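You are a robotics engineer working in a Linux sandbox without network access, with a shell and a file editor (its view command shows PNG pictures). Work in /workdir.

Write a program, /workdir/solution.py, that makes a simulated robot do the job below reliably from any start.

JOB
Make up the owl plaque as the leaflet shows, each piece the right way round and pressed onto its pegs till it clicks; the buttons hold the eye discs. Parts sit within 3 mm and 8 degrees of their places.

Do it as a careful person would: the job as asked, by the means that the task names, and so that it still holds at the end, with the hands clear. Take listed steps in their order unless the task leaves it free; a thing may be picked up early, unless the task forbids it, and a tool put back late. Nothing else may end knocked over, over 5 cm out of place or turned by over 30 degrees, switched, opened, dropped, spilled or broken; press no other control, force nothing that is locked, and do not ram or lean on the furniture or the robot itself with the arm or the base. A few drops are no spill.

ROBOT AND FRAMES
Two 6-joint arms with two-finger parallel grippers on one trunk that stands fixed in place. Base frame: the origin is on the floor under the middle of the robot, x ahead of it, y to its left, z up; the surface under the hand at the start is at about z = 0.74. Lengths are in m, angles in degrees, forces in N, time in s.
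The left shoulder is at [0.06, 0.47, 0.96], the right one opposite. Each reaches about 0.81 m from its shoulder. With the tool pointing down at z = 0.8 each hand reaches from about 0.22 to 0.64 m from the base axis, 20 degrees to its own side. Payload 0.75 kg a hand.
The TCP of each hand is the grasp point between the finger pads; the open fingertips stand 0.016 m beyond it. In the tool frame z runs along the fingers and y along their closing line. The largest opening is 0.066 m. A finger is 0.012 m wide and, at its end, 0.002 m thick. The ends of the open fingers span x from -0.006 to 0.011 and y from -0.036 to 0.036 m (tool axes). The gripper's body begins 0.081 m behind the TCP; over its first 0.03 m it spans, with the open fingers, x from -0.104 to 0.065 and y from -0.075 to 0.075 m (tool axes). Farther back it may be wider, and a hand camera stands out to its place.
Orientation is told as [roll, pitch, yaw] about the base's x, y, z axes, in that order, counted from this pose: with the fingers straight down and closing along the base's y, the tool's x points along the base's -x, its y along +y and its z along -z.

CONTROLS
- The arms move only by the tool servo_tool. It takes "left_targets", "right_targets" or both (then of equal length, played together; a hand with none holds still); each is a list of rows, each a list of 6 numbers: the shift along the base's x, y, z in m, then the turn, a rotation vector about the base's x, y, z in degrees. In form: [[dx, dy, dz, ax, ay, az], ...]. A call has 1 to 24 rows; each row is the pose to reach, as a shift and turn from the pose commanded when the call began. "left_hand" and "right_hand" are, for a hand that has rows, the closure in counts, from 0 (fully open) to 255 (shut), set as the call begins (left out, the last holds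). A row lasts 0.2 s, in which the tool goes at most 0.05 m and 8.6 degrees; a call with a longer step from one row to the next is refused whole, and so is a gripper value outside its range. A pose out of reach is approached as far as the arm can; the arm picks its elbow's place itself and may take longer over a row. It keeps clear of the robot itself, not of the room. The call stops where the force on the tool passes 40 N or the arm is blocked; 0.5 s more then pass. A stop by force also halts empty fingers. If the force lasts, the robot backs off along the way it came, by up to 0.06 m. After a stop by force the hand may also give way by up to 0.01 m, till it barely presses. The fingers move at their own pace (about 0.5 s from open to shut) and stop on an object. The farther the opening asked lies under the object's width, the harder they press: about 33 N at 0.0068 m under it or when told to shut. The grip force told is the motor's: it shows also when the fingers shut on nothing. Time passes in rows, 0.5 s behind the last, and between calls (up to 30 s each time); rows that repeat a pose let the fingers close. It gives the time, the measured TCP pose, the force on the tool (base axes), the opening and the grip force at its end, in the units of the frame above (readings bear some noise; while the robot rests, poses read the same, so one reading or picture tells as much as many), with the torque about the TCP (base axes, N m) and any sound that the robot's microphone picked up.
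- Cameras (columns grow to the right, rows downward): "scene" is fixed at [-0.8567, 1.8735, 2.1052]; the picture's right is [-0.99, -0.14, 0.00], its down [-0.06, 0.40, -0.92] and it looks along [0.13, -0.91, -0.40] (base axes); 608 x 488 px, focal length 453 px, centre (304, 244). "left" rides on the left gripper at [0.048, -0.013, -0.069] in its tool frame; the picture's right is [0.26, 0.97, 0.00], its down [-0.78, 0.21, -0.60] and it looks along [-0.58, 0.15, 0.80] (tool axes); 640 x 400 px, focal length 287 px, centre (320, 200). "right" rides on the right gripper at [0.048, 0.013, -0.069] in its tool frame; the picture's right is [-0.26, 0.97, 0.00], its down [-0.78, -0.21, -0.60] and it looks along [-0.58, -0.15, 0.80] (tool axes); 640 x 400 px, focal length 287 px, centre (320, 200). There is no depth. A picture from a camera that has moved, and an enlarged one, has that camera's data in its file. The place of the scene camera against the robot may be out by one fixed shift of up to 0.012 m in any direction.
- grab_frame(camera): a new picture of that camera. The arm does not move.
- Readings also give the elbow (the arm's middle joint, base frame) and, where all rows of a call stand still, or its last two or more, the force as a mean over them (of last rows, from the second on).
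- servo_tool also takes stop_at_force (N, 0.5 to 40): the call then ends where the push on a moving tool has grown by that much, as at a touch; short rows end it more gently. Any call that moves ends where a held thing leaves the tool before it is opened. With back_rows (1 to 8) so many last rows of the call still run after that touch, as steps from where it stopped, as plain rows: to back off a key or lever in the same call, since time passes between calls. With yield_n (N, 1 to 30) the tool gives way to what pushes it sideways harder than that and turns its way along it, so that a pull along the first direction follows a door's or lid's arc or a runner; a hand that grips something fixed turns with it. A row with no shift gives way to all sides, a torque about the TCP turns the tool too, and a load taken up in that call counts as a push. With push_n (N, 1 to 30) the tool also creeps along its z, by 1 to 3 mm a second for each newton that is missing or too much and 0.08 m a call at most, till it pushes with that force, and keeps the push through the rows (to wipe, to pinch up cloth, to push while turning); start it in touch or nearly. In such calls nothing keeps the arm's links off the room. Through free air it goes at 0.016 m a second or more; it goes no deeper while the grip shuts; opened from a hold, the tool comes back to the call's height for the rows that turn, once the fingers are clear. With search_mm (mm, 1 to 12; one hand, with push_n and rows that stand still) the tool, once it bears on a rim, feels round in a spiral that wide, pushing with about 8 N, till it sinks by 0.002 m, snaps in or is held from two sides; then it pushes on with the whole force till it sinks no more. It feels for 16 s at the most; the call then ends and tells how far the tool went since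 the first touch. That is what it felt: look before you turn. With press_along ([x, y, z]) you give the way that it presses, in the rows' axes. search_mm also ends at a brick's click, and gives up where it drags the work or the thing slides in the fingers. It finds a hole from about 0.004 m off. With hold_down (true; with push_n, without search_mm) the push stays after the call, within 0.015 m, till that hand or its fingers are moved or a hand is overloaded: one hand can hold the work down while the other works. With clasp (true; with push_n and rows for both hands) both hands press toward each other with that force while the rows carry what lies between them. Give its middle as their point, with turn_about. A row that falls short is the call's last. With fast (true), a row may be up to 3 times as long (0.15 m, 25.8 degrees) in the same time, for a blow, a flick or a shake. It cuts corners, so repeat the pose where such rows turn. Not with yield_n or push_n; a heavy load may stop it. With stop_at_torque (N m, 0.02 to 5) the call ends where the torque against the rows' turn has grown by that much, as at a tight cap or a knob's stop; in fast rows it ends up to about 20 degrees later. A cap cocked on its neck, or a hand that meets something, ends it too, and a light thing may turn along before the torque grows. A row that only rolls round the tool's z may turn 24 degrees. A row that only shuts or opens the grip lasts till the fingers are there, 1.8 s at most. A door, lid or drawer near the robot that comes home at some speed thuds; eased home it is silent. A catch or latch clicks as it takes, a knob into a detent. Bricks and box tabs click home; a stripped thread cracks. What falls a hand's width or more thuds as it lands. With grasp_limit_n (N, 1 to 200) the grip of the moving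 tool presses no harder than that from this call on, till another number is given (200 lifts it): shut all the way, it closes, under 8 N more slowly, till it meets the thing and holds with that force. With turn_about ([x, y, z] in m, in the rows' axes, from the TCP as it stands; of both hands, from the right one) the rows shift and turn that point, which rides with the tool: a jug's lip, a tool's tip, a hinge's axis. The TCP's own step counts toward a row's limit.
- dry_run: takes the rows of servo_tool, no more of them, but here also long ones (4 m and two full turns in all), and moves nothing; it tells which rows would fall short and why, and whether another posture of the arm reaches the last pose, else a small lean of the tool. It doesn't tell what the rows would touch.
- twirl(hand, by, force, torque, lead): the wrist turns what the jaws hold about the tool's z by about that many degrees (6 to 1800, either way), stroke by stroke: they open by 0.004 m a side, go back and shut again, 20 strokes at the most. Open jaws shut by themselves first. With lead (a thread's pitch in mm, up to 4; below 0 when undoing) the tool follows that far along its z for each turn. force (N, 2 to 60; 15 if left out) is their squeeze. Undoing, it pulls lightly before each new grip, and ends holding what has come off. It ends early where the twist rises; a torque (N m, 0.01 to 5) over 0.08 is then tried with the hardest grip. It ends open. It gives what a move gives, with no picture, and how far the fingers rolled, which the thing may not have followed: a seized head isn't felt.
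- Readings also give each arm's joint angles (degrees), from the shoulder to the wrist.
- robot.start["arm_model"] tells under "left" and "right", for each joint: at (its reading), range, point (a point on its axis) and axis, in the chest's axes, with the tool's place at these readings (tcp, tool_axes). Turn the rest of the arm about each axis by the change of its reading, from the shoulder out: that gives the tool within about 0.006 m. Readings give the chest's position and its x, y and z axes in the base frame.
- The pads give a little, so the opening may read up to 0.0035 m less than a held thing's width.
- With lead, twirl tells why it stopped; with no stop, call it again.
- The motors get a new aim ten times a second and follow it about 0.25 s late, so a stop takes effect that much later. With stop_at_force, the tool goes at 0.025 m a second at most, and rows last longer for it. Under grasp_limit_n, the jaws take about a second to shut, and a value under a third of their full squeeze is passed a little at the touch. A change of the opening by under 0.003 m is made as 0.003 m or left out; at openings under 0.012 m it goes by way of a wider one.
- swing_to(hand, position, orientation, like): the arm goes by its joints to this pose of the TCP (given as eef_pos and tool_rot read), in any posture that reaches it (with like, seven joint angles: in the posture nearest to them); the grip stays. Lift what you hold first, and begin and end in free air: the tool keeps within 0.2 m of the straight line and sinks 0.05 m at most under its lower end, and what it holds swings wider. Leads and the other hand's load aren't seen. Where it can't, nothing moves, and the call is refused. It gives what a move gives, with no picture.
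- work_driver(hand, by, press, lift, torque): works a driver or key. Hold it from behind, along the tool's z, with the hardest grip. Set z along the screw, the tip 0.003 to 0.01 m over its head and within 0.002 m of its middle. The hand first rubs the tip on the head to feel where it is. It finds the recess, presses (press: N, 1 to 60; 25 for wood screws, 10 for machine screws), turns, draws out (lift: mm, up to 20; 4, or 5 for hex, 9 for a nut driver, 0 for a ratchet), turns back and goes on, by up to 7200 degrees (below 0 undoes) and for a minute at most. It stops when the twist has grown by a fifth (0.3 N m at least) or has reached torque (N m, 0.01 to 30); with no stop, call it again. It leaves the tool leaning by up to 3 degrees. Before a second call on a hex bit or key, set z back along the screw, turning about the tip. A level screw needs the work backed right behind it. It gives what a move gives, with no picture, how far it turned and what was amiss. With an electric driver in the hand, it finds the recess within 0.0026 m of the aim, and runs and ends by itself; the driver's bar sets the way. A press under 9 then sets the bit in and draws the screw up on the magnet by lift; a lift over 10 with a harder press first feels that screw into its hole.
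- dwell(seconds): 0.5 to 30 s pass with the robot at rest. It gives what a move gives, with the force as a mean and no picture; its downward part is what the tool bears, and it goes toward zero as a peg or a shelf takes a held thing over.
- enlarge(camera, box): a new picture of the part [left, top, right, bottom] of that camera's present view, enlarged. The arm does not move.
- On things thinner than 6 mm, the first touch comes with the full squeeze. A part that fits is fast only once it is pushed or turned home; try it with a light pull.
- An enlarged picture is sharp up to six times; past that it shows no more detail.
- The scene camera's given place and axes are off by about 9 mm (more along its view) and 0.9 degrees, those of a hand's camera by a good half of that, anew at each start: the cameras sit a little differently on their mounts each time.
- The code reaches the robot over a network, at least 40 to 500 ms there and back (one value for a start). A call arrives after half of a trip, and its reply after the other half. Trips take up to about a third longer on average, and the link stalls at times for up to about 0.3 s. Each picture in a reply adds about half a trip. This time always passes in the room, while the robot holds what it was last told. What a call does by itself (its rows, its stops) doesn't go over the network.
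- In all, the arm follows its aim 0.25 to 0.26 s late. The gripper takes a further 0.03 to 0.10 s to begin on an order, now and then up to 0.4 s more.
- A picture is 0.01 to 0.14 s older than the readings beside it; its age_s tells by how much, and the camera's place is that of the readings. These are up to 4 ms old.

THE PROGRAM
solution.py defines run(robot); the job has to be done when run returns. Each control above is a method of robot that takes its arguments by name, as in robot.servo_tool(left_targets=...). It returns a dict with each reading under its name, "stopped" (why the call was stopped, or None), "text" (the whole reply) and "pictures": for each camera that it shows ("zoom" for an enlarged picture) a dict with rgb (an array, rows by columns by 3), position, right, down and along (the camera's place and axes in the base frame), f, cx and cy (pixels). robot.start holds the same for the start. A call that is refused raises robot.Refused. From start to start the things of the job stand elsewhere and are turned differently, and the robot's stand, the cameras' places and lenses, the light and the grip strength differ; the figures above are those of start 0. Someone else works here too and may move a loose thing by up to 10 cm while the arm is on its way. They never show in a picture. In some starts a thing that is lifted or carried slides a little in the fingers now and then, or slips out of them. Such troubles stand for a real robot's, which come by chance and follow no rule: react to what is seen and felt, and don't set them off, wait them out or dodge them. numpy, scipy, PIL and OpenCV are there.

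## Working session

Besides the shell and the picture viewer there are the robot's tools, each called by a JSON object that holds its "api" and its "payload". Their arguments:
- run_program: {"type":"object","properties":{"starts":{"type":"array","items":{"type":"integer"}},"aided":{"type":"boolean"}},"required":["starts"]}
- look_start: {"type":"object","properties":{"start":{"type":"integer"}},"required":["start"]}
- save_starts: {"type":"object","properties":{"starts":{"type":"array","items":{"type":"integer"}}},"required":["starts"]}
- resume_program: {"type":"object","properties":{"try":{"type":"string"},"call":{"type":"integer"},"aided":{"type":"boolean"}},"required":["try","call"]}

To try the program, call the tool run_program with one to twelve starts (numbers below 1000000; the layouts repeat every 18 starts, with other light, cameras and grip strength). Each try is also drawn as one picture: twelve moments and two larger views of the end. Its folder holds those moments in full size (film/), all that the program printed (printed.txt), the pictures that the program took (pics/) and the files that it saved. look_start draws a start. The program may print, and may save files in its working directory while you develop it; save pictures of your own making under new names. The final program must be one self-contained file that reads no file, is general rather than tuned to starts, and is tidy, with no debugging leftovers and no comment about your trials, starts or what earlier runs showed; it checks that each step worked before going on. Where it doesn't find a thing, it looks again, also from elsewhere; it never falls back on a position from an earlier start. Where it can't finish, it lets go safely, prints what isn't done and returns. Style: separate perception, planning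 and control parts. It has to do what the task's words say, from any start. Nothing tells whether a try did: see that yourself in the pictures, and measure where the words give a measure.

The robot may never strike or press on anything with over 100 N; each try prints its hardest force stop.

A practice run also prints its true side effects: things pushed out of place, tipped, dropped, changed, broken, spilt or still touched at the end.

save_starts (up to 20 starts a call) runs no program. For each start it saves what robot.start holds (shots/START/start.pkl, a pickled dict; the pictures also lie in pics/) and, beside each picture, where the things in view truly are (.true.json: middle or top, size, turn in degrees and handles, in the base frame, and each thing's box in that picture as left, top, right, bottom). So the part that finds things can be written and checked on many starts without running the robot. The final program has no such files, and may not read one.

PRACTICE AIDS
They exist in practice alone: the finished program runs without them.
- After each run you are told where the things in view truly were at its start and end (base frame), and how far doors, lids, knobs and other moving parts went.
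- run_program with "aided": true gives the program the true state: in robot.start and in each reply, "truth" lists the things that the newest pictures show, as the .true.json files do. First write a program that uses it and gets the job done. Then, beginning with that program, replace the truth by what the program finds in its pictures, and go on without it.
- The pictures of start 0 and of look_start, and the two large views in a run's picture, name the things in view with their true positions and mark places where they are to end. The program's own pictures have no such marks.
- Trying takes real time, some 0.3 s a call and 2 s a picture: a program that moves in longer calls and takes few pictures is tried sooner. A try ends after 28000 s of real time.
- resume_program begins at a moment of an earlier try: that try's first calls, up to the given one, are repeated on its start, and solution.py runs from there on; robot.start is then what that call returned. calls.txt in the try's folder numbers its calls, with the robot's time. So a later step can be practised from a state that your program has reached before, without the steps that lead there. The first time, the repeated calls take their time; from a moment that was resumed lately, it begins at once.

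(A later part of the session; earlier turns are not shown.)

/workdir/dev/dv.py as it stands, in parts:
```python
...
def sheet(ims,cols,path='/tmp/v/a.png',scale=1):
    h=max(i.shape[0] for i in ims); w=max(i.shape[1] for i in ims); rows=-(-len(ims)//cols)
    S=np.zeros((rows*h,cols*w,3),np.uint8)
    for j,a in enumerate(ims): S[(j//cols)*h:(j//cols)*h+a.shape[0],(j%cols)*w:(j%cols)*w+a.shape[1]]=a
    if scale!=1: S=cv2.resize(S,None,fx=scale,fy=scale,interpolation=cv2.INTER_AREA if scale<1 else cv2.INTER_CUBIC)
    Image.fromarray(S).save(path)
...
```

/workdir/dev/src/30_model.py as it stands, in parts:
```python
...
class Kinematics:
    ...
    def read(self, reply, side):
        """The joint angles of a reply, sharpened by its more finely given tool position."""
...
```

```bash
cd /workdir; cat dev/ctl0.py dev/explib.py dev/dv.py dev/layouts.py
```

```text
class Arm:
    BAND=np.radians([0.2,1.3,0.9,0.28,0.5,0.15])
    def __init__(s,x,h):
        s.x=x; s.h=h; s.K=Kin(x.r.start,h); s.read(x.r.start); s.qc=s.q.copy()
        s.cp,s.cR=s.p.copy(),s.R.copy(); s.hi=s.BAND.copy(); s.lo=-s.BAND.copy()
    def read(s,o):
        s.o=o; h=s.h
        s.p=np.array(o[h+'_eef_pos']); s.R=rpy2R(o[h+'_tool_rot'])
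        qr=np.radians(np.array(o[h+'_joint angles'])[Kin.USED]); q=qr.copy()
        for _ in range(2):
            p,R=s.K.fk(q); J=s.K.jac(q)
            A=np.vstack([J[:3]/5e-5,J[3:]/7e-4,np.eye(6)/7e-4])
            b=np.r_[(s.p-p)/5e-5,Rot.from_matrix(s.R@R.T).as_rotvec()/7e-4,(qr-q)/7e-4]
            q=q+np.linalg.lstsq(A,b,rcond=None)[0]
        s.q=q
    def send(s,qs,tag='',grip=None,**k):
        rows=[]
        for q in qs:
            p,R=s.K.fk(q); rows.append([float(v) for v in np.r_[p-s.cp,Rot.from_matrix(R@s.cR.T).as_rotvec(degrees=True)]])
        a={s.h+'_targets':rows}
        if grip is not None: a[s.h+'_hand']=grip
        q0=s.q.copy(); s.cp,s.cR=p,R; s.qc=np.array(q); s.x.cmd[s.h]=(p,R)
        o=s.x.call('servo_tool',tag,**a,**k); s.read(o)
        LOG[-1][4]['q']=s.q.copy(); LOG[-1][4]['qc']=s.qc.copy()
        if 'reach' in o['text'] or o['stopped']: print('!!',tag,o['stopped'],[l for l in o['text'].split('\n') if 'reach' in l])
        mv=s.q-q0; e=s.qc-s.q
        s.hi=np.where(mv>np.radians(.12),e,np.maximum(s.hi,e)); s.lo=np.where(mv<-np.radians(.12),e,np.minimum(s.lo,e))
        return o
    def ikdown(s,p,R):
        sh=s.K.pt[1]; az=np.arctan2(p[1]-sh[1],p[0]-sh[0]); sg=s.K.ax[0][2]
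        yaw=np.arctan2(-R[1,0],-R[0,0])
        q,e=s.K.ik(np.array(p),R,[az*sg,.4,1.3,0,1.4,((az-yaw)*sg+np.pi)%(2*np.pi)-np.pi])
        q[5]=(q[5]+np.pi)%(2*np.pi)-np.pi
        ok=e<1e-4 and (q>s.K.lim[:,0]+.07).all() and (q<s.K.lim[:,1]-.07).all() and q[2]>.4
        return q,ok
    def go(s,p,R,tag='go',grip=None):
        q,ok=s.ikdown(p,R); assert ok,(p,np.degrees(q))
        p1,_=s.K.fk(s.qc); n=int(max(np.linalg.norm(p-p1)/.035,np.abs(q-s.qc).sum()/np.radians(7.5)))+1
        qs=[]
        for i in range(1,n+1):
            qi=s.qc+(q-s.qc)*i/n; pi,Ri=s.K.fk(qi); pi[2]=p1[2]+(p[2]-p1[2])*i/n
            qs.append(s.K.ik(pi,Ri,qi)[0])
        for i in range(0,n,18): o=s.send(qs[i:i+18],tag,grip)
        return o
    def settle(s,p,R,tol=3e-4,n=8,tag='settle',vb=False):
        qd,_=s.K.ik(np.array(p),R,s.q)
        for i in range(n):
            pc,Rc=s.K.fk(s.q); er=np.degrees(Rot.from_matrix(R@Rc.T).as_rotvec())
            if vb: print('   ',i,'err',((p-pc)*1000).round(1),er.round(2),'dq',np.degrees(qd-s.q).round(2),'e',np.degrees(s.qc-s.q).round(2))
            if np.linalg.norm(p-pc)<tol and np.linalg.norm(er)<.25: break
            d=qd-s.q; e=s.qc-s.q; th=np.radians(.02)
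            e=np.where(d>th,np.maximum(e,s.hi-.1*s.BAND),np.where(d<-th,np.minimum(e,s.lo+.1*s.BAND),e))
            s.send([qd+e],tag)
        return i
import numpy as np, pickle, time
from scipy.spatial.transform import Rotation as Rot
R0=np.diag([-1.,1,-1])
def rpy2R(r): return Rot.from_euler('xyz',r,degrees=True).as_matrix()@R0
def R2rpy(R): return Rot.from_matrix(R@R0.T).as_euler('xyz',degrees=True)
LOG=[]
class X:
    def __init__(s,robot):
        s.r=robot; s.last=robot.start
        s.cmd={h:(np.array(robot.start[h+'_eef_pos']),rpy2R(robot.start[h+'_tool_rot'])) for h in('left','right')}
    def call(s,name,tag='',**k):
        t=time.time()
        o=getattr(s.r,name)(**k)
        LOG.append((name,tag,k,o,{h:(p.copy(),R.copy()) for h,(p,R) in s.cmd.items()}))
        if 'left_eef_pos' in o or 'right_eef_pos' in o: s.last=o
        return o
    def move(s,h,p,rpy=None,grip=None,step=0.04,hold=0,tag='',**k):
        p0,Ra=s.cmd[h]; p=np.array(p,float)
        Rb=Ra if rpy is None else rpy2R(rpy)
        rv=Rot.from_matrix(Rb@Ra.T).as_rotvec(degrees=True)
        n=max(1,int(np.ceil(max(np.linalg.norm(p-p0)/step,np.linalg.norm(rv)/8))))
        rows=[list(map(float,np.r_[(p-p0)*i/n,rv*i/n])) for i in range(1,n+1)]
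        rows+=[rows[-1]]*hold
        a={h+'_targets':rows}
        if grip is not None: a[h+'_hand']=grip
        s.cmd[h]=(p,Rb)
        o=s.call('servo_tool',tag,**a,**k)
        print(tag,'cmd',np.round(p,4),np.round(R2rpy(Rb),1),'->',o[h+'_eef_pos'],o[h+'_tool_rot'],'F',o[h+'_contact_force'],'w',o[h+'_gripper_width'],o['stopped'],list(o['pictures']))
        return o
    def save(s):
        pickle.dump(LOG,open('log.pkl','wb'))
import glob, pickle, json, time, sys, os
for _f in sorted(glob.glob('/workdir/dev/src/*.py')): exec(compile(open(_f).read(),_f,'exec'))
from PIL import Image
np.set_printoptions(precision=2,suppress=True,linewidth=190)
def campose(p):
    T=np.eye(4); T[:3,:3]=Rotation.from_matrix(np.array([p['right'],p['down'],p['along']]).T).as_matrix(); T[:3,3]=p['position']; return T
def toolpose(o,h):
    T=np.eye(4); T[:3,:3]=Rotation.from_euler('xyz',o[h+'_tool_rot'],degrees=True).as_matrix()@np.diag([-1.,1,-1]); T[:3,3]=o[h+'_eef_pos']; return T
def sheet(ims,cols,path='/tmp/v/a.png',scale=1):
    h=max(i.shape[0] for i in ims); w=max(i.shape[1] for i in ims); rows=-(-len(ims)//cols)
    S=np.zeros((rows*h,cols*w,3),np.uint8)
    for j,a in enumerate(ims): S[(j//cols)*h:(j//cols)*h+a.shape[0],(j%cols)*w:(j%cols)*w+a.shape[1]]=a
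    if scale!=1: S=cv2.resize(S,None,fx=scale,fy=scale,interpolation=cv2.INTER_AREA if scale<1 else cv2.INTER_CUBIC)
    Image.fromarray(S).save(path)
def draw(view,fits,k=1,mask=True):
    im=np.clip(view.image*view.mat-8,0,255); im=(255*(im/255)**.8).astype(np.uint8)
    if mask: im[cv2.morphologyEx(view.hidden,cv2.MORPH_GRADIENT,np.ones((2,2)))>0]=(0,0,255)
    im=cv2.resize(im,None,fx=k,fy=k,interpolation=cv2.INTER_CUBIC)
    for f in fits:
        if len(f.edges.points)==0: continue
        w=f.edges.weights/max(f.edges.weights.max(),1e-9)
        for p,a in zip(view.project(apply(f.pose,f.edges.points)),w):
            cv2.circle(im,tuple(int(v) for v in (p*k-.5)*16),16,(0,255,255) if a>.5 else (255,0,0),-1,cv2.LINE_AA,4)
    return im
NAMES={'owl back board':BOARD,'owl perch':PERCH,'owl belly':BELLY,'owl beak':BEAK,'owl wing':WING,'eye disc':DISC,'eye button':BUTTON}
def truth_thing(t):
    sh=NAMES[t['name']]; T=flat(*t['centre'][:2],(t['yaw']+(0 if sh is PERCH else 90))*DEG,t['foot_top_z'][0])
    return Thing(sh,T@frame((-.0084,0,0)) if sh is BOARD else T)
def layout(n):
    out=[]; leaf=None
    for s in range(n,54,18):
        for f in glob.glob(f'/workdir/shots/{s}/pics/*.true.json'):
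            for t in json.load(open(f))['things']:
                if t['name']=='owl leaflet': leaf=flat(*t['centre'][:2],(t['yaw']+90)*DEG)@frame((-.0965,0,0)); leafyaw=t['yaw']
                if t['name'] in NAMES:
                    th=truth_thing(t)
                    if not any(o.shape is th.shape and distance(o.pose,th.pose)<.01 for o in out): out.append(th)
    return out,leaf
```

View /workdir/start0/pics/000_scene.png

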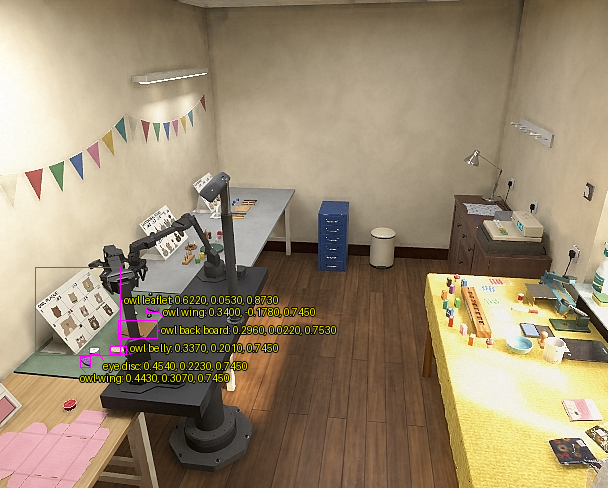

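```bash
cd /workdir; cat dev/e5.py; cat dev/fing.py; cat dev/leaf.py; ls runs/005_start3 runs/006_start3; cat dev/e4.py | head -60; cat dev/e3.py | head -60
```

```text
def run(robot):
    np.set_printoptions(precision=2,suppress=True,linewidth=170)
    x=X(robot); A={h:Arm(x,h) for h in('left','right')}
    A['left'].go(np.array([.3,.35,1.0]),rpy2R([0,0,0]))
    a=A['right']; P=np.array([.36,-.15,.85]); R=rpy2R([0,0,20])
    a.go(P+[0,0,.02],R)
    o=x.call('swing_to',hand='right',position=list(P),orientation=[0,0,20]); print(o['text']); a.read(o)
    a.cp,a.cR=P,R; a.qc,_=a.K.ik(P,R,a.q); q0=a.qc.copy()
    def show(t):
        print(t.ljust(8),'qc',np.degrees(a.qc-q0),'q',np.degrees(a.q-q0),'p',((a.p-P)*1000).round(1),'F',a.o['right_contact_force'],a.o['clock'])
    show('swing')
    for i in range(10): a.send([a.qc]); show('zero')
    for i in range(5): a.read(x.call('dwell',seconds=1)); show('dwell')
    for i in range(5): a.send([a.qc]*6); show('zero6')
    for j in (0,4,2,1):
        for d in [.15]*10+[-.15]*16+[.15]*6:
            q=a.qc.copy(); q[j]+=np.radians(d); a.send([q]); show(f'j{j+1}')
    x.save()
exec(open('dev/dv.py').read())
from scipy.optimize import least_squares
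def model(p,opening):
    xa,xb,z,th,ox,oy,lx,ly=p; dy=0; out=[]
    A=np.array([xa,dy,z]); B=np.array([xb,dy,z]); A2=A+[0,th,0]
    lines=[(A+(B-A)*.15,A+(B-A)*.85,(0,0,1),8),(A2+np.array([ox,oy,-1])*2,A2+np.array([ox,oy,-1])*28,(1,1,0),14),(B+np.array([lx,ly,-1])*2,B+np.array([lx,ly,-1])*35,(-1,-1,0),14)]
    for side in (1,-1):
        for a,b,o,n in lines:
            f=np.array([1,side,1]); P=(np.linspace(a,b,n)*MM+[0,opening/2,0])*f
            out.append(contour(P,np.tile((b-a)*f/np.linalg.norm(b-a),(n,1)),np.tile(np.array(o)*f,(n,1)),FINGER))
    return joined(out)
p=np.array([8.2,-1.5,16.5,1.5,.2,.43,-.25,0.05]); data=[]
for s in range(54):
    st=pickle.load(open(f'shots/{s}/start.pkl','rb'))
    for h in('left','right'):
        pic=st['pictures'][h]; M=inverse(toolpose(st,h))@campose(pic); data.append([View(pic,M),.066,None,(s,h)])
cal=pickle.load(open('/tmp/cal6.pkl','rb'))
for it in range(4):
    E=[]
    for d in data:
        V=d[0]; c=model(p,d[1]); piv=np.eye(4); cc=c._replace(points=c.points)
        fs=[fit(V,lambda e:cc,frame(np.array(o)*MM),[.005]*3+[.006]*3,8*MM,piv) for o in ((0,0,0),(5,0,0),(-5,0,0),(0,5,0),(0,-5,0))] if d[2] is None else [fit(V,lambda e:cc,d[2].pose,[.005]*3+[.006]*3,2*MM,piv)]
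        f=d[2]=max(fs,key=lambda f:f.agreement)
        if len(f.edges.points)==len(c.points): E.append((V,f))
    print(it,len(E),np.percentile([f.agreement for V,f in E],[0,5,50]))
    X=np.array([step_between(np.eye(4),f.pose) for V,f in E]); print(' mean',X.mean(0)/[MM,MM,MM,DEG,DEG,DEG],'sd',X.std(0)/[MM,MM,MM,DEG,DEG,DEG])
    def res(p):
        P=model(p,.066).points; r=[]
        for V,f in E:
            e=f.edges._replace(points=P); r0=misses(V,e,f.pose); w=np.sqrt(e.weights)
            J=np.stack([(misses(V,e,nudge(f.pose,1e-6*a))-r0)/1e-6 for a in np.eye(6)],1); sp=np.array([.003]*3+[.006]*3)
            A=np.vstack([J*w[:,None],np.diag(1/sp)]); b=np.r_[r0*w,step_between(np.eye(4),f.pose)/sp]
            r.append(b-A@np.linalg.lstsq(A,b,rcond=None)[0])
        return np.r_[np.concatenate(r),(p[3]-1.4)*5]
    r=least_squares(res,p,diff_step=1e-4,max_nfev=6); p=r.x; print(np.round(p,3).tolist(),r.cost)
sheet([draw(d[0],[d[2]]) for d in sorted(data,key=lambda d:d[2].agreement)[:6]],3)
exec(open('dev/common.py').read())
from scipy.spatial import cKDTree
H=np.array([[-102.6,0],[-102.5,45],[-102.2,46.9],[-101.4,48.8],[-99.2,50.7],[-96.3,51.5],[-93.3,51.7],[-75.3,51.8],[-73.4,52],[-70.8,53.5],[-64.7,58.7],[-61.5,61.1],[-52,66.7],[-47.5,68.7],[-40,71.7],[-33.3,73.5],[-27.4,74.7],[-16.4,75.5],[-12.4,75.4],[-3.5,74.6],[4.3,72.9],[8.2,71.9],[12,70.5],[20.3,67],[30.6,60.9],[33.4,60.2],[35.4,60.7],[41.4,64.2],[46,66.1],[49.9,67.1],[55.9,67.7],[60.8,67.3],[66.7,66.1],[69.7,65.8],[113.7,64],[116.7,63.8],[118.5,63],[119.2,61.3],[118.7,59.5],[100.7,29.4],[99.1,25.8],[99.3,21.8],[101.3,11],[101.9,0]])
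O=np.vstack([H,H[::-1]*[1,-1]])
im=np.array(Image.open('runs/004_start0/pics/005_zoom.png').convert('RGB'))
src=np.float32([[264,62],[405,69],[436,362],[262,358]]); dst=np.float32([[-102,50],[-102,-50],[119,-62],[119,62]])
M=cv2.getPerspectiveTransform(src,dst)
g=im.astype(float).sum(2); m=g<330; lb,_=ndi.label(m); m=ndi.binary_fill_holes(lb==lb[250,300])
c=max(cv2.findContours(m.astype(np.uint8),0,1)[0],key=len)[:,0]+.5
s=np.r_[0,np.cumsum(np.linalg.norm(np.diff(O,axis=0),axis=1))]; u=np.arange(0,s[-1],.1); Od=np.c_[np.interp(u,s,O[:,0]),np.interp(u,s,O[:,1])]; T=cKDTree(Od)
def ap(x,p):
    q=np.c_[p,np.ones(len(p))]@np.r_[x,1].reshape(3,3).T; return q[:,:2]/q[:,2:]
x0=(M/M[2,2]).ravel()[:8]; w=ap(x0,c); c=c[~((w[:,0]<-78)&(np.abs(w[:,1])>48))]
r=least_squares(lambda x:T.query(ap(x,c))[0],x0,x_scale='jac',loss='soft_l1'); print(np.sqrt((r.fun**2).mean()))
M=np.r_[r.x,1].reshape(3,3); S=np.array([[5,0,600],[0,-5,400],[0,0,1.]])
out=cv2.warpPerspective(im,S@M@np.array([[1,0,.5],[0,1,.5],[0,0,1]]),(1250,800),flags=cv2.INTER_CUBIC)
for p in [(-90,36),(-90,-36),(-51,0),(-9,0),(-28,51),(2,51),(-28,-51),(2,-51),(29,0),(63,31),(63,-31)]: cv2.circle(out,(600+5*p[0],400-5*p[1]),12,(255,0,0),1)
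cv2.polylines(out,[(O*[5,-5]+[600,400]).astype(np.int32)],True,(0,255,255),1)
for gx in range(0,1250,50): out[::5,gx]=255
for gy in range(0,800,50): out[gy,::5]=255
Image.fromarray(out).save('/tmp/v/b.png')
ims=pickle.load(open('/tmp/rect.pkl','rb'))
for im in ims:
    for g in range(0,750,50): im[::4,g+25]=255
    for g in range(10,320,50): im[g,::4]=255
sheet(ims,2,'/tmp/v/a.png')
runs/005_start3:
calls.txt
film
film.png
log.pkl
pics
printed.txt
solution.py

runs/006_start3:
calls.txt
film
film.png
log.pkl
pics
printed.txt
solution.py
def proj(pic,P):
    d=np.array(P)-pic['position']; z=d@pic['along']
    return np.stack([pic['cx']+pic['f']*(d@pic['right'])/z,pic['cy']+pic['f']*(d@pic['down'])/z],-1)
def run(robot):
    np.set_printoptions(precision=2,suppress=True,linewidth=170)
    x=X(robot); A={h:Arm(x,h) for h in('left','right')}
    rng=np.random.default_rng(0)
    A['left'].go(np.array([.3,.35,1.0]),rpy2R([0,0,0]))
    a=A['right']
    for P in ([.36,-.03,.83],[.38,-.25,.80]):
        P=np.array(P); a.go(P,rpy2R([0,0,20]))
        for k in range(9):
            T=P+rng.normal(size=3)*.002; print('target',k); a.settle(T,rpy2R([0,0,20+rng.normal()*.5]),vb=True)
    a.go(np.array([.35,-.2,.9]),rpy2R([0,0,0]))
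    things={'right':[('disc',.292,-.271,.03),('perch',.375,-.178,.075),('wing',.504,-.301,.05),('button',.538,-.136,.02),('board',.33,.012,.08),('board',.38,0.012,.08),('board',.43,.012,.08)],
            'left':[('belly',.377,.163,.05),('beak',.505,.134,.02),('wing',.456,.287,.05),('board',.33,.012,.08),('board',.43,.012,.08)]}
    off={'right':np.array([.012,-.011,0]),'left':np.array([.002,.003,0])}
    for h in ('right','left'):
        a=A[h]; sg=1 if h=='left' else -1
        for name,px,py,r in things[h]:
            best=None
            for yaw in range(-180,180,15):
                R=rpy2R([0,18,yaw]); c=np.array([px,py,.93])-off[h]; p=c-R@[.048,-.013*sg,-.069]
                q,ok=a.ikdown(p,R)
                if ok:
                    sc=abs(q[5])-q[2]+(3 if px>.5 and abs(yaw)<50 else 0)*0
                    if best is None or sc<best[0]: best=(sc,p,R,yaw)
            if best is None: print('none',name); continue
            print(name,best[3]); a.go(best[1],best[2]); a.settle(best[1],best[2],tol=.002,n=3)
            o=x.call('grab_frame',name,camera=h); pic=o['pictures'][h]
            uv=proj(pic,np.array([px,py,.75])-off[h]); hw=(r+.02)*287/.17
            b=[uv[0]-hw,max(0,uv[1]-hw),uv[0]+hw,uv[1]+hw]
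            x.call('enlarge',name,camera=h,box=[int(v) for v in b])
        a.go(np.array([.33,sg*.30,.93]),rpy2R([0,0,0]))
        for g in (0,128,255):
            a.send([a.qc]*3,'grip',grip=g)
            x.call('grab_frame',f'grip{g}',camera=h); x.call('enlarge',f'grip{g}',camera=h,box=[190,80,450,230])
        a.send([a.qc]*3,'grip',grip=0)
    x.save()
def proj(pic,P):
    d=np.array(P)-pic['position']; z=d@pic['along']
    return np.stack([pic['cx']+pic['f']*(d@pic['right'])/z,pic['cy']+pic['f']*(d@pic['down'])/z],-1)
def run(robot):
    x=X(robot)
    B=np.array([0.38,0.012,0.748])
    K={h:Kin(robot.start,h) for h in('left','right')}
    def view(h,p,rpy,zoom=None):
        q=np.radians(np.array(x.last[h+'_joint angles'])[Kin.USED])
        q,e=K[h].ik(np.array(p),rpy2R(rpy),q)
        if e>1e-4 or np.degrees(q[2])<20 or np.degrees(q[4])>120: print('skip',p,rpy,e,np.degrees(q).round()); return
        x.move(h,p,rpy,hold=2,tag='view')
        o=x.call('grab_frame','view',camera=h)
        if zoom:
            uv=proj(o['pictures'][h],[B+np.array([a,b,0]) for a in(-.12,.12) for b in(-.08,.08)])
            b=[max(0,uv[:,0].min()-15),max(0,uv[:,1].min()-15),min(640,uv[:,0].max()+15),min(400,uv[:,1].max()+15)]
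            x.call('enlarge','view',camera=h,box=[int(v) for v in b])
    for h,sg in(('right',-1),('left',1)):
        o='left' if h=='right' else 'right'
        x.move(o,[0.30,-sg*0.35,1.0],[0,0,0])
        view(h,[0.30,sg*0.02,0.95],[0,0,sg*-10],1)
        view(h,[0.30,sg*0.02,0.88],[0,0,sg*-10],1)
        view(h,[0.32,sg*0.10,0.92],[0,0,sg*-50],1)
        view(h,[0.38,sg*0.08,0.90],[0,0,sg*-90],1)
        view(h,[0.36,sg*0.04,0.85],[0,-15,sg*-60])
        view(h,[0.36,sg*0.04,0.82],[0,0,sg*-60])
        view(h,[0.34,sg*0.0,0.82],[0,0,0])
        view(h,[0.34,sg*-0.02,0.85],[0,0,sg*45])
        view(h,[0.36,sg*-0.03,0.85],[0,15,sg*100])
        view(h,[0.40,sg*-0.03,0.85],[0,25,sg*140])
        view(h,[0.34,sg*0.0,0.88],[0,0,sg*60])
        view(h,[0.30,sg*0.0,0.84],[0,0,0])
    x.move('left',[0.30,0.35,1.0],[0,0,0])
    h='right'
    P=np.array([0.34,0.0,0.83])
    x.move(h,P+[0,0,0.06],[0,0,0]); x.move(h,P,[0,0,0],hold=2,tag='s0')
    x.call('grab_frame','step',camera=h)
    for ax in (2,0,1):
        for d in [2]*8+[-2]*12+[2]*4:
            P=P.copy(); P[ax]+=d/1000
            x.move(h,P,tag=f'step{ax}')
            if ax!=1 and round(P[ax]*1000)%4==2: x.call('grab_frame','step',camera=h)
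    for i in range(3):
        o=x.call('dwell',seconds=2); print(o['right_eef_pos'],o['right_tool_rot'])
    for g in (0,60,128,190,255):
        x.move(h,P,grip=g,hold=3,tag=f'grip{g}'); x.call('grab_frame','grip',camera=h)
    x.save()
```

```bash
cd /workdir; mkdir -p /tmp/v; cat > /tmp/t1.py <<'E'
exec(open('dev/dv.py').read())
ims=[]
for s in (0,3,6):
    st=pickle.load(open(f'shots/{s}/start.pkl','rb'))
    for h in ('left','right'): ims.append(st['pictures'][h]['rgb'])
sheet(ims,2)
E
python /tmp/t1.py; ls runs/004_start0/pics; cat runs/007_start3/calls.txt | head -20
```

```text
000_left.json
000_left.png
000_right.json
000_right.png
000_scene.json
000_scene.png
003_right.json
003_right.png
004_zoom.json
004_zoom.png
005_zoom.json
005_zoom.png
006_zoom.json
006_zoom.png
007_zoom.json
007_zoom.png
009_zoom.json
009_zoom.png
010_zoom.json
010_zoom.png
013_right.json
013_right.png
016_right.json
016_right.png
017_zoom.json
017_zoom.png
019_right.json
019_right.png
020_zoom.json
020_zoom.png
023_left.json
023_left.png
024_zoom.json
024_zoom.png
1 4.0 s servo_tool
2 7.8 s servo_tool
3 8.7 s swing_to
4 9.5 s servo_tool
5 10.3 s servo_tool
6 11.1 s servo_tool
7 11.9 s servo_tool
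8 12.7 s servo_tool
9 13.5 s servo_tool
10 14.3 s servo_tool
11 15.1 s servo_tool
12 15.9 s servo_tool
13 16.6 s servo_tool
14 18.3 s dwell
15 19.9 s dwell
16 21.5 s dwell
17 23.1 s dwell
18 24.7 s dwell
19 26.5 s servo_tool
20 28.3 s servo_tool
```

View /tmp/v/a.png

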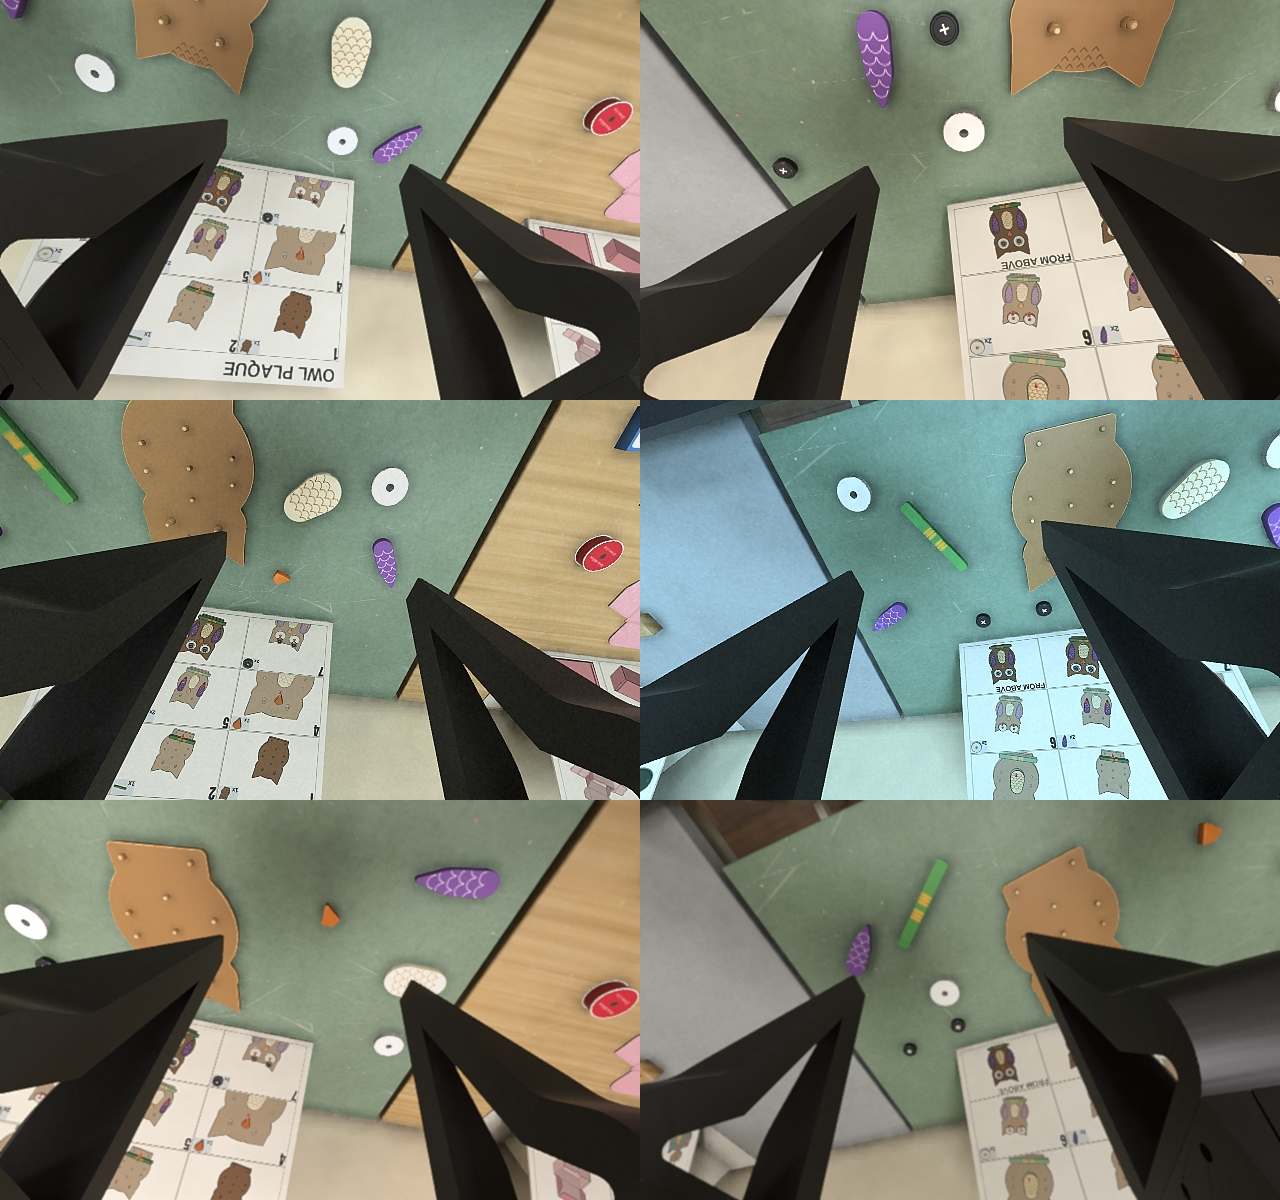

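```bash
cd /workdir; head -120 runs/006_start3/printed.txt | cut -c1-170
```

```text
target 0
    0 err [3.1 4.1 1.7] [ 0.3  -0.84 -0.03] dq [ 0.18  0.42 -1.14 -0.55 -0.    0.4 ] e [ 0.21  0.54 -1.11 -0.55 -0.16  0.49]
    1 err [-0.8  1.2  0.5] [-0.1  -0.03 -0.06] dq [ 0.17  0.14 -0.36 -0.08  0.28  0.26] e [ 0.39  0.67 -1.46 -0.64  0.12  0.75]
    2 err [0.  0.5 0.5] [-0.1  -0.    0.03] dq [ 0.05  0.12 -0.32 -0.06  0.28  0.05] e [ 0.44  0.79 -1.78 -0.7   0.73  0.8 ]
    3 err [ 0.6 -0.1  0.3] [-0.12  0.02  0.03] dq [-0.04  0.12 -0.29 -0.06  0.28 -0.05] e [ 0.4   0.91 -2.07 -0.76  1.01  0.75]
    4 err [ 0.7 -0.2  0.3] [-0.12  0.03 -0.03] dq [-0.06  0.12 -0.29 -0.05  0.28 -0.01] e [ 0.17  1.03 -2.36 -0.81  1.29  0.49]
    5 err [-0.1 -0.5 -1.8] [ 0.26 -0.05 -0.06] dq [-0.06 -0.13  0.62  0.11 -0.73 -0.04] e [ 0.11  0.9  -1.74 -0.7   0.56  0.45]
    6 err [-1.5 -2.7 -3.5] [-0.54  0.4  -0.14] dq [-0.04  0.12  0.48  0.03  0.07  0.09] e [ 0.07 -1.05 -0.71 -0.55  0.24  0.54]
    7 err [0.9 0.3 0.5] [-0.02  0.02  0.05] dq [-0.07  0.16 -0.4   0.01  0.27 -0.12] e [ 0.    0.93 -1.11 -0.54  0.78  0.66]
target 1
    0 err [-0.4  1.5  4.1] [ 0.24 -0.14  0.63] dq [ 0.12 -0.3  -0.26  0.02  0.29 -0.51] e [-0.05  0.72 -1.81 -0.53  0.88  0.28]
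    1 err [ 0.3  0.3 -0.7] [ 0.17 -0.07  0.  ] dq [-0.03  0.01  0.11  0.04 -0.31 -0.04] e [ 0.39 -0.9  -1.69 -0.48  0.57  0.24]
    2 err [-0.4 -1.  -2.8] [-0.19  0.2  -0.12] dq [-0.05  0.2   0.19  0.07 -0.12  0.04] e [-0.08 -0.71 -1.01 -0.42  0.45  0.29]
    3 err [-1.   0.1 -1.8] [-0.37 -0.09  0.22] dq [ 0.2   0.23 -0.08 -0.3   0.1   0.08] e [ 0.12  0.82 -1.08 -0.72  0.55  0.37]
    4 err [-0.4  0.  -0.6] [ 0.01 -0.09 -0.04] dq [ 0.06 -0.04  0.19 -0.07 -0.21  0.12] e [ 0.43  0.78 -1.42 -0.79  0.34  0.49]
    5 err [-0.3 -0.6 -0.8] [ 0.06  0.21 -0.01] dq [-0.09 -0.03  0.22  0.22 -0.13 -0.15] e [ 0.34 -0.61 -0.95 -0.57  0.21  0.34]
    6 err [-0.3 -0.6  0. ] [ 0.02  0.28 -0.02] dq [-0.1  -0.03  0.06  0.26  0.11 -0.17] e [ 0.04 -0.64 -0.89 -0.31  0.32  0.09]
    7 err [ 0.7 -0.7  0.1] [-0.16 -0.08 -0.12] dq [-0.05  0.02 -0.05 -0.17  0.12  0.13] e [-0.01 -0.63 -0.94 -0.48  0.45  0.23]
target 2
    0 err [-0.4 -3.3 -4.3] [-0.02  0.05 -0.29] dq [-0.18 -0.26  1.38  0.03 -1.08  0.1 ] e [-0.02 -0.58 -1.31 -0.51  0.43  0.14]
    1 err [-0.3  0.4  1.2] [ 0.14 -0.07 -0.28] dq [ 0.04 -0.19  0.1   0.02 -0.07  0.32] e [ 0.03 -0.77 -0.88 -0.48  0.31  0.46]
    2 err [-0.3  0.4  1.1] [ 0.13 -0.07 -0.08] dq [ 0.04 -0.17  0.1   0.02 -0.08  0.12] e [ 0.36 -0.93 -0.79 -0.46  0.23  0.57]
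    3 err [-0.4  0.1  0.3] [0.06 0.01 0.01] dq [ 0.03 -0.1   0.11  0.04 -0.06  0.  ] e [ 0.39 -1.03 -0.67 -0.42  0.16  0.58]
    4 err [ 0.9  0.3 -1.2] [-0.31 -0.01  0.09] dq [ 0.    0.43 -0.56 -0.19  0.38 -0.02] e [ 0.4  -0.6  -1.23 -0.61  0.54  0.56]
    5 err [ 1.4  0.3 -1.3] [ 0.05 -0.05  0.2 ] dq [-0.1   0.26 -0.22 -0.02 -0.12 -0.3 ] e [ 0.29  0.92 -1.55 -0.63  0.43  0.26]
    6 err [1.5 0.6 1.1] [ 0.28 -0.15  0.09] dq [-0.1  -0.03 -0.16  0.03 -0.12 -0.21] e [-0.06  0.88 -1.71 -0.59  0.3   0.05]
    7 err [ 0.5 -0.4  0.7] [-0.04  0.08  0.1 ] dq [-0.09 -0.02 -0.1   0.04  0.2  -0.2 ] e [-0.14 -0.49 -1.81 -0.55  0.5  -0.15]
target 3
    0 err [-4.3  2.2 -1.3] [-0.12  0.11 -0.3 ] dq [ 0.5   0.09  0.09  0.02 -0.02  0.79] e [-0.06 -0.48 -1.82 -0.53  0.66 -0.17]
    1 err [ 0.5 -0.4  1. ] [-0.13  0.09 -0.28] dq [-0.08  0.02 -0.25  0.    0.39  0.2 ] e [ 0.3   0.77 -1.57 -0.52  0.94  0.45]
    2 err [0.9 1.1 0.1] [ 0.34 -0.09 -0.2 ] dq [-0.07  0.04 -0.1   0.13 -0.27  0.09] e [-0.1   0.81 -1.83 -0.4   0.66  0.54]
    3 err [-0.2  1.6  0.1] [ 0.21 -0.2   0.03] dq [ 0.13  0.04 -0.09 -0.05 -0.23  0.12] e [ 0.02  0.85 -1.92 -0.45  0.44  0.65]
    4 err [-0.9 -0.6 -1. ] [-0.14  0.14  0.12] dq [ 0.03  0.02  0.15  0.04  0.01 -0.1 ] e [ 0.31  0.88 -1.77 -0.41  0.45  0.55]
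    5 err [-0.4 -0.9 -0.8] [-0.15  0.13 -0.17] dq [-0.03 -0.    0.16  0.03  0.03  0.12] e [ 0.27  0.88 -1.49 -0.38  0.49 -0.03]
    6 err [ 0.5 -0.4  0.1] [-0.08 -0.01  0.04] dq [-0.05  0.03 -0.08 -0.05  0.11 -0.07] e [-0.01  0.91 -1.58 -0.44  0.73  0.47]
    7 err [0.6 0.1 0.2] [ 0.03 -0.11  0.01] dq [-0.02  0.02 -0.08 -0.08 -0.02 -0.  ] e [-0.03  0.93 -1.76 -0.51  0.7  -0.02]
target 4
    0 err [ 4.1 -0.1  3.5] [ 0.01 -0.1   0.9 ] dq [-0.35  0.13 -0.96 -0.08  0.77 -1.22] e [-0.04  0.93 -1.82 -0.59  0.49 -0.02]
    1 err [0.  0.7 0.6] [ 0.04 -0.11 -0.1 ] dq [ 0.07 -0.   -0.13 -0.07  0.03  0.19] e [ 0.02  0.93 -1.94 -0.66  0.69  0.17]
    2 err [-0.7 -0.1 -1.2] [-0.04 -0.06 -0.09] dq [ 0.08 -0.01  0.26 -0.08 -0.25  0.19] e [ 0.37  0.92 -1.68 -0.74  0.44  0.65]
    3 err [-1.  -1.4 -1.4] [-0.11  0.36 -0.07] dq [-0.08 -0.03  0.34  0.25 -0.01 -0.09] e [ 0.29  0.89 -1.33 -0.49  0.42  0.55]
    4 err [-0.2 -1.7 -1.2] [-0.32  0.01 -0.17] dq [-0.02 -0.03  0.3  -0.18  0.01  0.21] e [ 0.02 -0.51 -1.02 -0.59  0.43  0.39]
    5 err [ 0.4 -0.3  0. ] [-0.09 -0.12  0.04] dq [ 0.    0.   -0.01 -0.16  0.02  0.02] e [ 0.02 -0.5  -1.03 -0.75  0.44  0.56]
    6 err [ 0.4 -0.2  0. ] [-0.07 -0.09  0.03] dq [-0.    0.02 -0.05 -0.12  0.03  0.01] e [ 0.02 -0.48 -1.08 -0.87  0.47  0.57]
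    7 err [-1.1  0.2  0.1] [-0.06  0.2  -0.04] dq [ 0.06  0.01 -0.05  0.14  0.2   0.04] e [ 0.07  0.81 -1.63 -0.73  0.67  0.61]
target 5
    0 err [-0.1  3.1 -1.6] [-0.1   0.31 -0.23] dq [ 0.13  0.86 -1.3   0.22  0.69  0.28] e [ 0.27  0.81 -1.72 -0.4   1.03  0.42]
    1 err [ 1.4  2.4 -0.3] [ 0.39 -0.15 -0.33] dq [-0.02  0.32 -0.55  0.1  -0.18  0.28] e [ 0.25  1.13 -2.27 -0.3   0.85  0.69]
    2 err [ 0.6  0.  -1.2] [-0.03 -0.09  0.11] dq [-0.02  0.16 -0.05 -0.1  -0.14 -0.09] e [ 0.23  1.29 -2.32 -0.4   0.71  0.6 ]
    3 err [-0.8 -0.3  0.7] [0.11 0.15 0.01] dq [-0.02 -0.2   0.25  0.2  -0.05 -0.09] e [ 0.02  1.09 -2.08 -0.5   0.66  0.31]
    4 err [ 0.  -0.1  0.2] [ 0.22 -0.08 -0.03] dq [-0.03 -0.2   0.34  0.06 -0.36 -0.02] e [-0.01 -0.67 -0.79 -0.37  0.29  0.29]
target 6
    0 err [ 2.1 -2.6  0. ] [ 0.22 -0.08 -0.66] dq [-0.37 -0.39  0.73  0.06 -0.57  0.28] e [-0.01 -0.67 -0.79 -0.37  0.29  0.29]
    1 err [ 1.2 -0.1  1.4] [ 0.31 -0.13 -0.1 ] dq [-0.14 -0.23  0.15  0.07 -0.25 -0.06] e [-0.15 -0.9  -0.64 -0.3   0.04  0.52]
    2 err [0.  1.  0.8] [-0.04 -0.2   0.23] dq [ 0.13  0.05 -0.27 -0.2   0.13 -0.03] e [-0.02 -0.85 -0.9  -0.5   0.18  0.27]
    3 err [-0.8 -0.3 -0.1] [-0.34  0.03  0.17] dq [ 0.11  0.08 -0.13 -0.18  0.35  0.01] e [ 0.35  1.03 -2.12 -0.68  0.59  0.28]
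    4 err [-0.7 -1.  -0.6] [-0.42  0.1   0.14] dq [ 0.06  0.07 -0.02 -0.16  0.34 -0.02] e [ 0.4   1.11 -2.13 -0.84  0.93  0.26]
    5 err [-0.8 -0.5 -0.5] [-0.11  0.03 -0.04] dq [ 0.05 -0.07  0.24 -0.04 -0.06  0.1 ] e [ 0.46  1.03 -1.9  -0.88  0.87  0.36]
    6 err [ 1.  -0.   0.5] [ 0.46  0.25 -0.09] dq [-0.26 -0.1   0.08  0.5  -0.22 -0.35] e [ 0.19 -0.82 -0.91 -0.38  0.42  0.16]
    7 err [ 1.4 -0.1  1. ] [ 0.14  0.17 -0.17] dq [-0.21  0.05 -0.31  0.24  0.24 -0.13] e [-0.21 -0.76 -1.22 -0.15  0.66  0.03]
target 7
    0 err [-2.9  1.4  0.6] [-0.19 -0.3   0.51] dq [ 0.48 -0.15  0.16 -0.38 -0.03  0.1 ] e [ 0.01  0.99 -2.21 -0.52  0.96  0.23]
    1 err [-0.2  0.2  0.9] [ 0.14 -0.05  0.01] dq [ 0.02 -0.16  0.13  0.04 -0.11 -0.  ] e [ 0.19 -0.8  -1.18 -0.49  0.6   0.22]
    2 err [0.3 0.6 0.4] [ 0.28 -0.07 -0.02] dq [-0.02 -0.09  0.1   0.11 -0.28 -0.04] e [ 0.17 -0.89 -1.09 -0.38  0.32  0.18]
    3 err [ 0.5 -0.3  0.1] [-0.03 -0.16 -0.11] dq [-0.   -0.05  0.07 -0.17 -0.09  0.17] e [ 0.03 -0.94 -1.01 -0.55  0.23  0.35]
    4 err [ 0.2  0.  -0.1] [-0.04 -0.15 -0.09] dq [ 0.04 -0.    0.03 -0.15 -0.08  0.19] e [ 0.07 -0.94 -0.98 -0.7   0.16  0.54]
target 8
    0 err [0.8 0.7 2.3] [-0.04 -0.15  0.19] dq [ 0.02 -0.01 -0.45 -0.15  0.42 -0.11] e [ 0.07 -0.94 -0.98 -0.7   0.16  0.54]
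    1 err [-2.2 -2.6 -2.7] [-0.62  0.48  0.05] dq [ 0.02  0.06  0.43  0.05  0.3  -0.04] e [ 0.19 -0.88 -1.69 -0.65  0.58  0.32]
    2 err [0.3 0.6 0.4] [ 0.04 -0.07  0.07] dq [ 0.02  0.04 -0.17 -0.04  0.05 -0.03] e [ 0.22  0.95 -1.24 -0.61  0.63  0.29]
    3 err [0.5 1.1 1. ] [ 0.23 -0.24  0.08] dq [ 0.05 -0.07 -0.07 -0.07 -0.18 -0.01] e [ 0.27  0.87 -1.67 -0.69  0.45  0.28]
    4 err [-1.2 -0.4 -0.4] [-0.18  0.35 -0.13] dq [ 0.01  0.07 -0.05  0.2   0.33  0.07] e [ 0.28 -0.74 -1.72 -0.49  0.54  0.36]
    5 err [-1.1 -0.6 -0.5] [-0.21  0.31 -0.12] dq [0.01 0.05 0.   0.15 0.3  0.08] e [ 0.29  0.95 -1.72 -0.35  0.84  0.61]
    6 err [-0.1  0.2 -0.4] [ 0.03 -0.01  0.26] dq [ 0.02  0.03  0.03  0.01 -0.08 -0.24] e [ 0.31  0.98 -1.69 -0.34  0.76  0.37]
    7 err [0.4 0.5 0.7] [ 0.1  -0.19  0.03] dq [ 0.03 -0.07 -0.01 -0.11 -0.11  0.04] e [ 0.34  0.9  -1.34 -0.44  0.48  0.33]
target 0
    0 err [3.2 1.9 4.2] [ 0.08 -1.11  0.74] dq [ 0.25 -0.52 -0.19 -0.8  -0.25  0.08] e [ 0.18 -0.14 -0.45 -0.8  -0.37  0.75]
    1 err [-2.7 -0.8 -0.5] [-0.34 -0.04  0.17] dq [ 0.29 -0.22  0.54 -0.43 -0.16  0.42] e [ 0.62 -0.36 -1.09 -1.22 -0.53  1.16]
    2 err [-1.6 -1.4 -1. ] [-0.27  0.53 -0.25] dq [-0.07  0.13  0.04  0.11  0.42  0.1 ] e [ 0.55 -0.23 -0.5  -1.11 -0.11  1.26]
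    3 err [ 3.1  0.9 -0.7] [ 0.32 -0.82  0.16] dq [-0.04  0.11 -0.01 -0.29 -0.96  0.  ] e [ 0.16  1.01 -0.51 -1.11 -0.25  1.26]
    4 err [1.5 1.2 0.1] [ 0.28 -0.46 -0.04] dq [ 0.04 -0.   -0.01 -0.04 -0.52  0.11] e [ 0.2   1.01 -0.52 -1.15 -0.77  1.37]
    5 err [ 0.1 -0.2  0.9] [-0.07 -0.03  0.02] dq [ 0.01 -0.11 -0.03 -0.11  0.15  0.07] e [ 0.54  0.9  -0.55 -1.26 -0.62  1.44]
    6 err [-0.   0.1  0.4] [ 0.14 -0.07  0.13] dq [-0.02 -0.1   0.09  0.1  -0.13 -0.22] e [ 0.52 -0.2  -0.91 -1.16 -0.43  1.22]
    7 err [-0.1 -0.3 -0. ] [ 0.11 -0.03  0.11] dq [-0.06 -0.07  0.13  0.1  -0.15 -0.24] e [ 0.46 -0.27 -0.46 -1.04 -0.72  0.94]
target 1
    0 err [-1.3  3.   1.1] [ 0.11 -0.03 -0.24] dq [ 0.44 -0.1  -0.12  0.1   0.12  0.61] e [ 0.46 -0.27 -0.46 -1.04 -0.72  0.94]
    1 err [0.3 0.7 0.5] [ 0.01 -0.13 -0.35] dq [ 0.1  -0.04 -0.07 -0.09 -0.    0.51] e [ 0.63 -0.31 -0.9  -1.13 -0.48  1.71]
    2 err [ 0.5 -0.9 -0.3] [-0.04  0.07  0.19] dq [-0.15  0.07 -0.04  0.02  0.05 -0.35] e [ 0.48 -0.24 -0.93 -1.12 -0.42  1.36]
    3 err [-0.6 -0.4 -0.5] [-0.14  0.19  0.08] dq [ 0.01  0.08 -0.01 -0.01  0.17 -0.06] e [ 0.19  0.98 -0.95 -1.13 -0.25  0.89]
    4 err [-0.6 -0.5 -0.7] [-0.1   0.13 -0.02] dq [ 0.    0.07  0.07 -0.01  0.03  0.03] e [ 0.19  1.05 -0.88 -1.14 -0.22  0.92]
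    5 err [-1.1  0.3 -0.7] [0.13 0.25 0.41] dq [ 0.01  0.05  0.09  0.34 -0.02 -0.64] e [ 0.2   1.1  -0.46 -0.8  -0.24  0.71]
    6 err [-0.5 -0.3 -0.2] [-0.26 -0.06 -0.29] dq [ 0.14 -0.01  0.07 -0.35  0.03  0.67] e [ 0.34  1.09 -0.38 -1.15 -0.21  1.38]
    7 err [-0.1 -0.1 -0.1] [-0.21 -0.15  0.01] dq [ 0.13 -0.    0.04 -0.36 -0.03  0.37] e [ 0.59  1.09 -0.35 -1.51 -0.24  1.75]
target 2
    0 err [ 3.7 -2.3  0.8] [ 0.25 -0.1   0.75] dq [-0.67  0.02 -0.25  0.2   0.   -1.57] e [ 0.61  1.08 -0.49 -1.31 -0.32  1.47]
    1 err [1.6 0.1 1.2] [ 0.41 -0.2   0.08] dq [-0.24 -0.17 -0.02  0.31 -0.21 -0.54] e [ 0.11  0.91 -0.88 -0.87 -0.52  0.85]
    2 err [0.2 0.5 0.6] [-0.19 -0.36 -0.01] dq [ 0.22 -0.11  0.03 -0.49 -0.11  0.57] e [ 0.34 -0.29 -0.85 -1.36 -0.64  1.43]
    3 err [-1.4 -0.   0.1] [-0.07  0.23  0.16] dq [ 0.08 -0.06  0.08  0.1   0.21 -0.16] e [ 0.67 -0.35 -0.5  -1.26 -0.42  1.3 ]
    4 err [-1.  -1.3 -0.8] [-0.06  0.4  -0.11] dq [-0.17  0.06  0.09  0.25  0.2  -0.23] e [ 0.5  -0.29 -0.4  -1.02 -0.22  1.06]
    5 err [ 0.4 -0.8  0.2] [-0.18  0.14 -0.35] dq [-0.1   0.06 -0.17 -0.1   0.32  0.33] e [ 0.26  0.84 -0.57 -1.11  0.1   1.39]
    6 err [1.1 1.2 0.2] [ 0.25 -0.11  0.17] dq [-0.03  0.08 -0.2   0.21 -0.11 -0.35] e [ 0.23  0.92 -0.99 -0.91 -0.01  1.04]
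    7 err [1.8 0.2 0.2] [-0.02 -0.32 -0.01] dq [-0.03  0.07 -0.18 -0.27 -0.13  0.17] e [ 0.2   0.99 -1.18 -1.17 -0.14  1.21]
target 3
    0 err [ 3.2  3.  -2.9] [-0.02 -0.05 -1.71] dq [ 0.13  0.96 -0.97 -0.07 -0.01  1.88] e [ 0.19  1.06 -1.13 -1.24 -0.29  1.37]
    1 err [1.4 1.7 0.7] [ 0.32 -0.08 -0.01] dq [-0.02  0.08 -0.33  0.31  0.01 -0.22] e [ 0.46  1.14 -1.46 -0.93 -0.29  1.14]
    2 err [-1.4 -0.4 -0.6] [0.03 0.25 0.02] dq [-0.01 -0.02  0.19  0.23  0.02 -0.19] e [ 0.45  1.12 -1.27 -0.71 -0.27  0.95]
    3 err [-0.6 -1.3 -0.3] [-0.19  0.04  0.2 ] dq [-0.04 -0.06  0.19 -0.18  0.02 -0.11] e [ 0.41  1.06 -0.47 -0.89 -0.25  0.84]
    4 err [ 0.  -0.3  0. ] [-0.08 -0.01 -0.  ] dq [ 0.01 -0.    0.01 -0.1   0.04  0.08] e [ 0.21 -0.16 -0.47 -1.01 -0.02  0.92]
target 4
    0 err [-3.6 -1.6 -3.3] [-0.08 -0.01  0.8 ] dq [ 0.15 -0.07  1.01 -0.1  -0.9  -0.58] e [ 0.21 -0.16 -0.47 -1.01 -0.02  0.92]
    1 err [-0.3  0.8  0.4] [ 0.07 -0.11  0.1 ] dq [ 0.13 -0.09  0.05 -0.   -0.09  0.03] e [ 0.57 -0.25 -0.42 -1.01 -0.34  0.95]
    2 err [0.2 0.1 0.3] [ 0.1  -0.07 -0.09] dq [-0.02 -0.07  0.03  0.06 -0.08  0.03] e [ 0.54 -0.32 -0.38 -0.96 -0.42  1.16]
    3 err [ 0.2 -0.4  0.2] [-0.16  0.14 -0.  ] dq [-0.04  0.06 -0.17 -0.08  0.32  0.02] e [ 0.17 -0.26 -0.55 -0.99 -0.1   1.18]
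    4 err [0.5 0.3 0.3] [-0.17 -0.05 -0.04] dq [ 0.08  0.06 -0.2  -0.23  0.19  0.29] e [ 0.25  1.06 -1.38 -1.23  0.13  1.47]
    5 err [-0.5 -0.6 -0.5] [-0.17 -0.06 -0.05] dq [ 0.06 -0.02  0.16 -0.24 -0.1   0.28] e [ 0.58  1.05 -1.22 -1.47  0.03  1.75]
    6 err [-0.4 -0.1 -0.3] [0.21 0.05 0.19] dq [-0.08 -0.05  0.17  0.29 -0.2  -0.48] e [ 0.5   0.99 -0.47 -1.18 -0.25  1.27]
    7 err [-0.1 -0.2 -0.4] [ 0.24  0.08 -0.  ] dq [-0.14 -0.01  0.11  0.35 -0.18 -0.38] e [ 0.05 -0.13 -0.35 -0.83 -0.43  0.89]
target 5
    0 err [0.7 0.1 0.4] [-0.2  -0.04 -0.64] dq [ 0.04  0.07 -0.24 -0.27  0.25  0.87] e [ 0.16 -0.14 -0.4  -1.1  -0.3   1.3 ]
    1 err [0.8 0.8 0.2] [-0.   -0.05 -0.03] dq [ 0.04  0.1  -0.25 -0.04  0.11  0.09] e [ 0.52  1.11 -1.38 -1.19  0.09  1.39]
```

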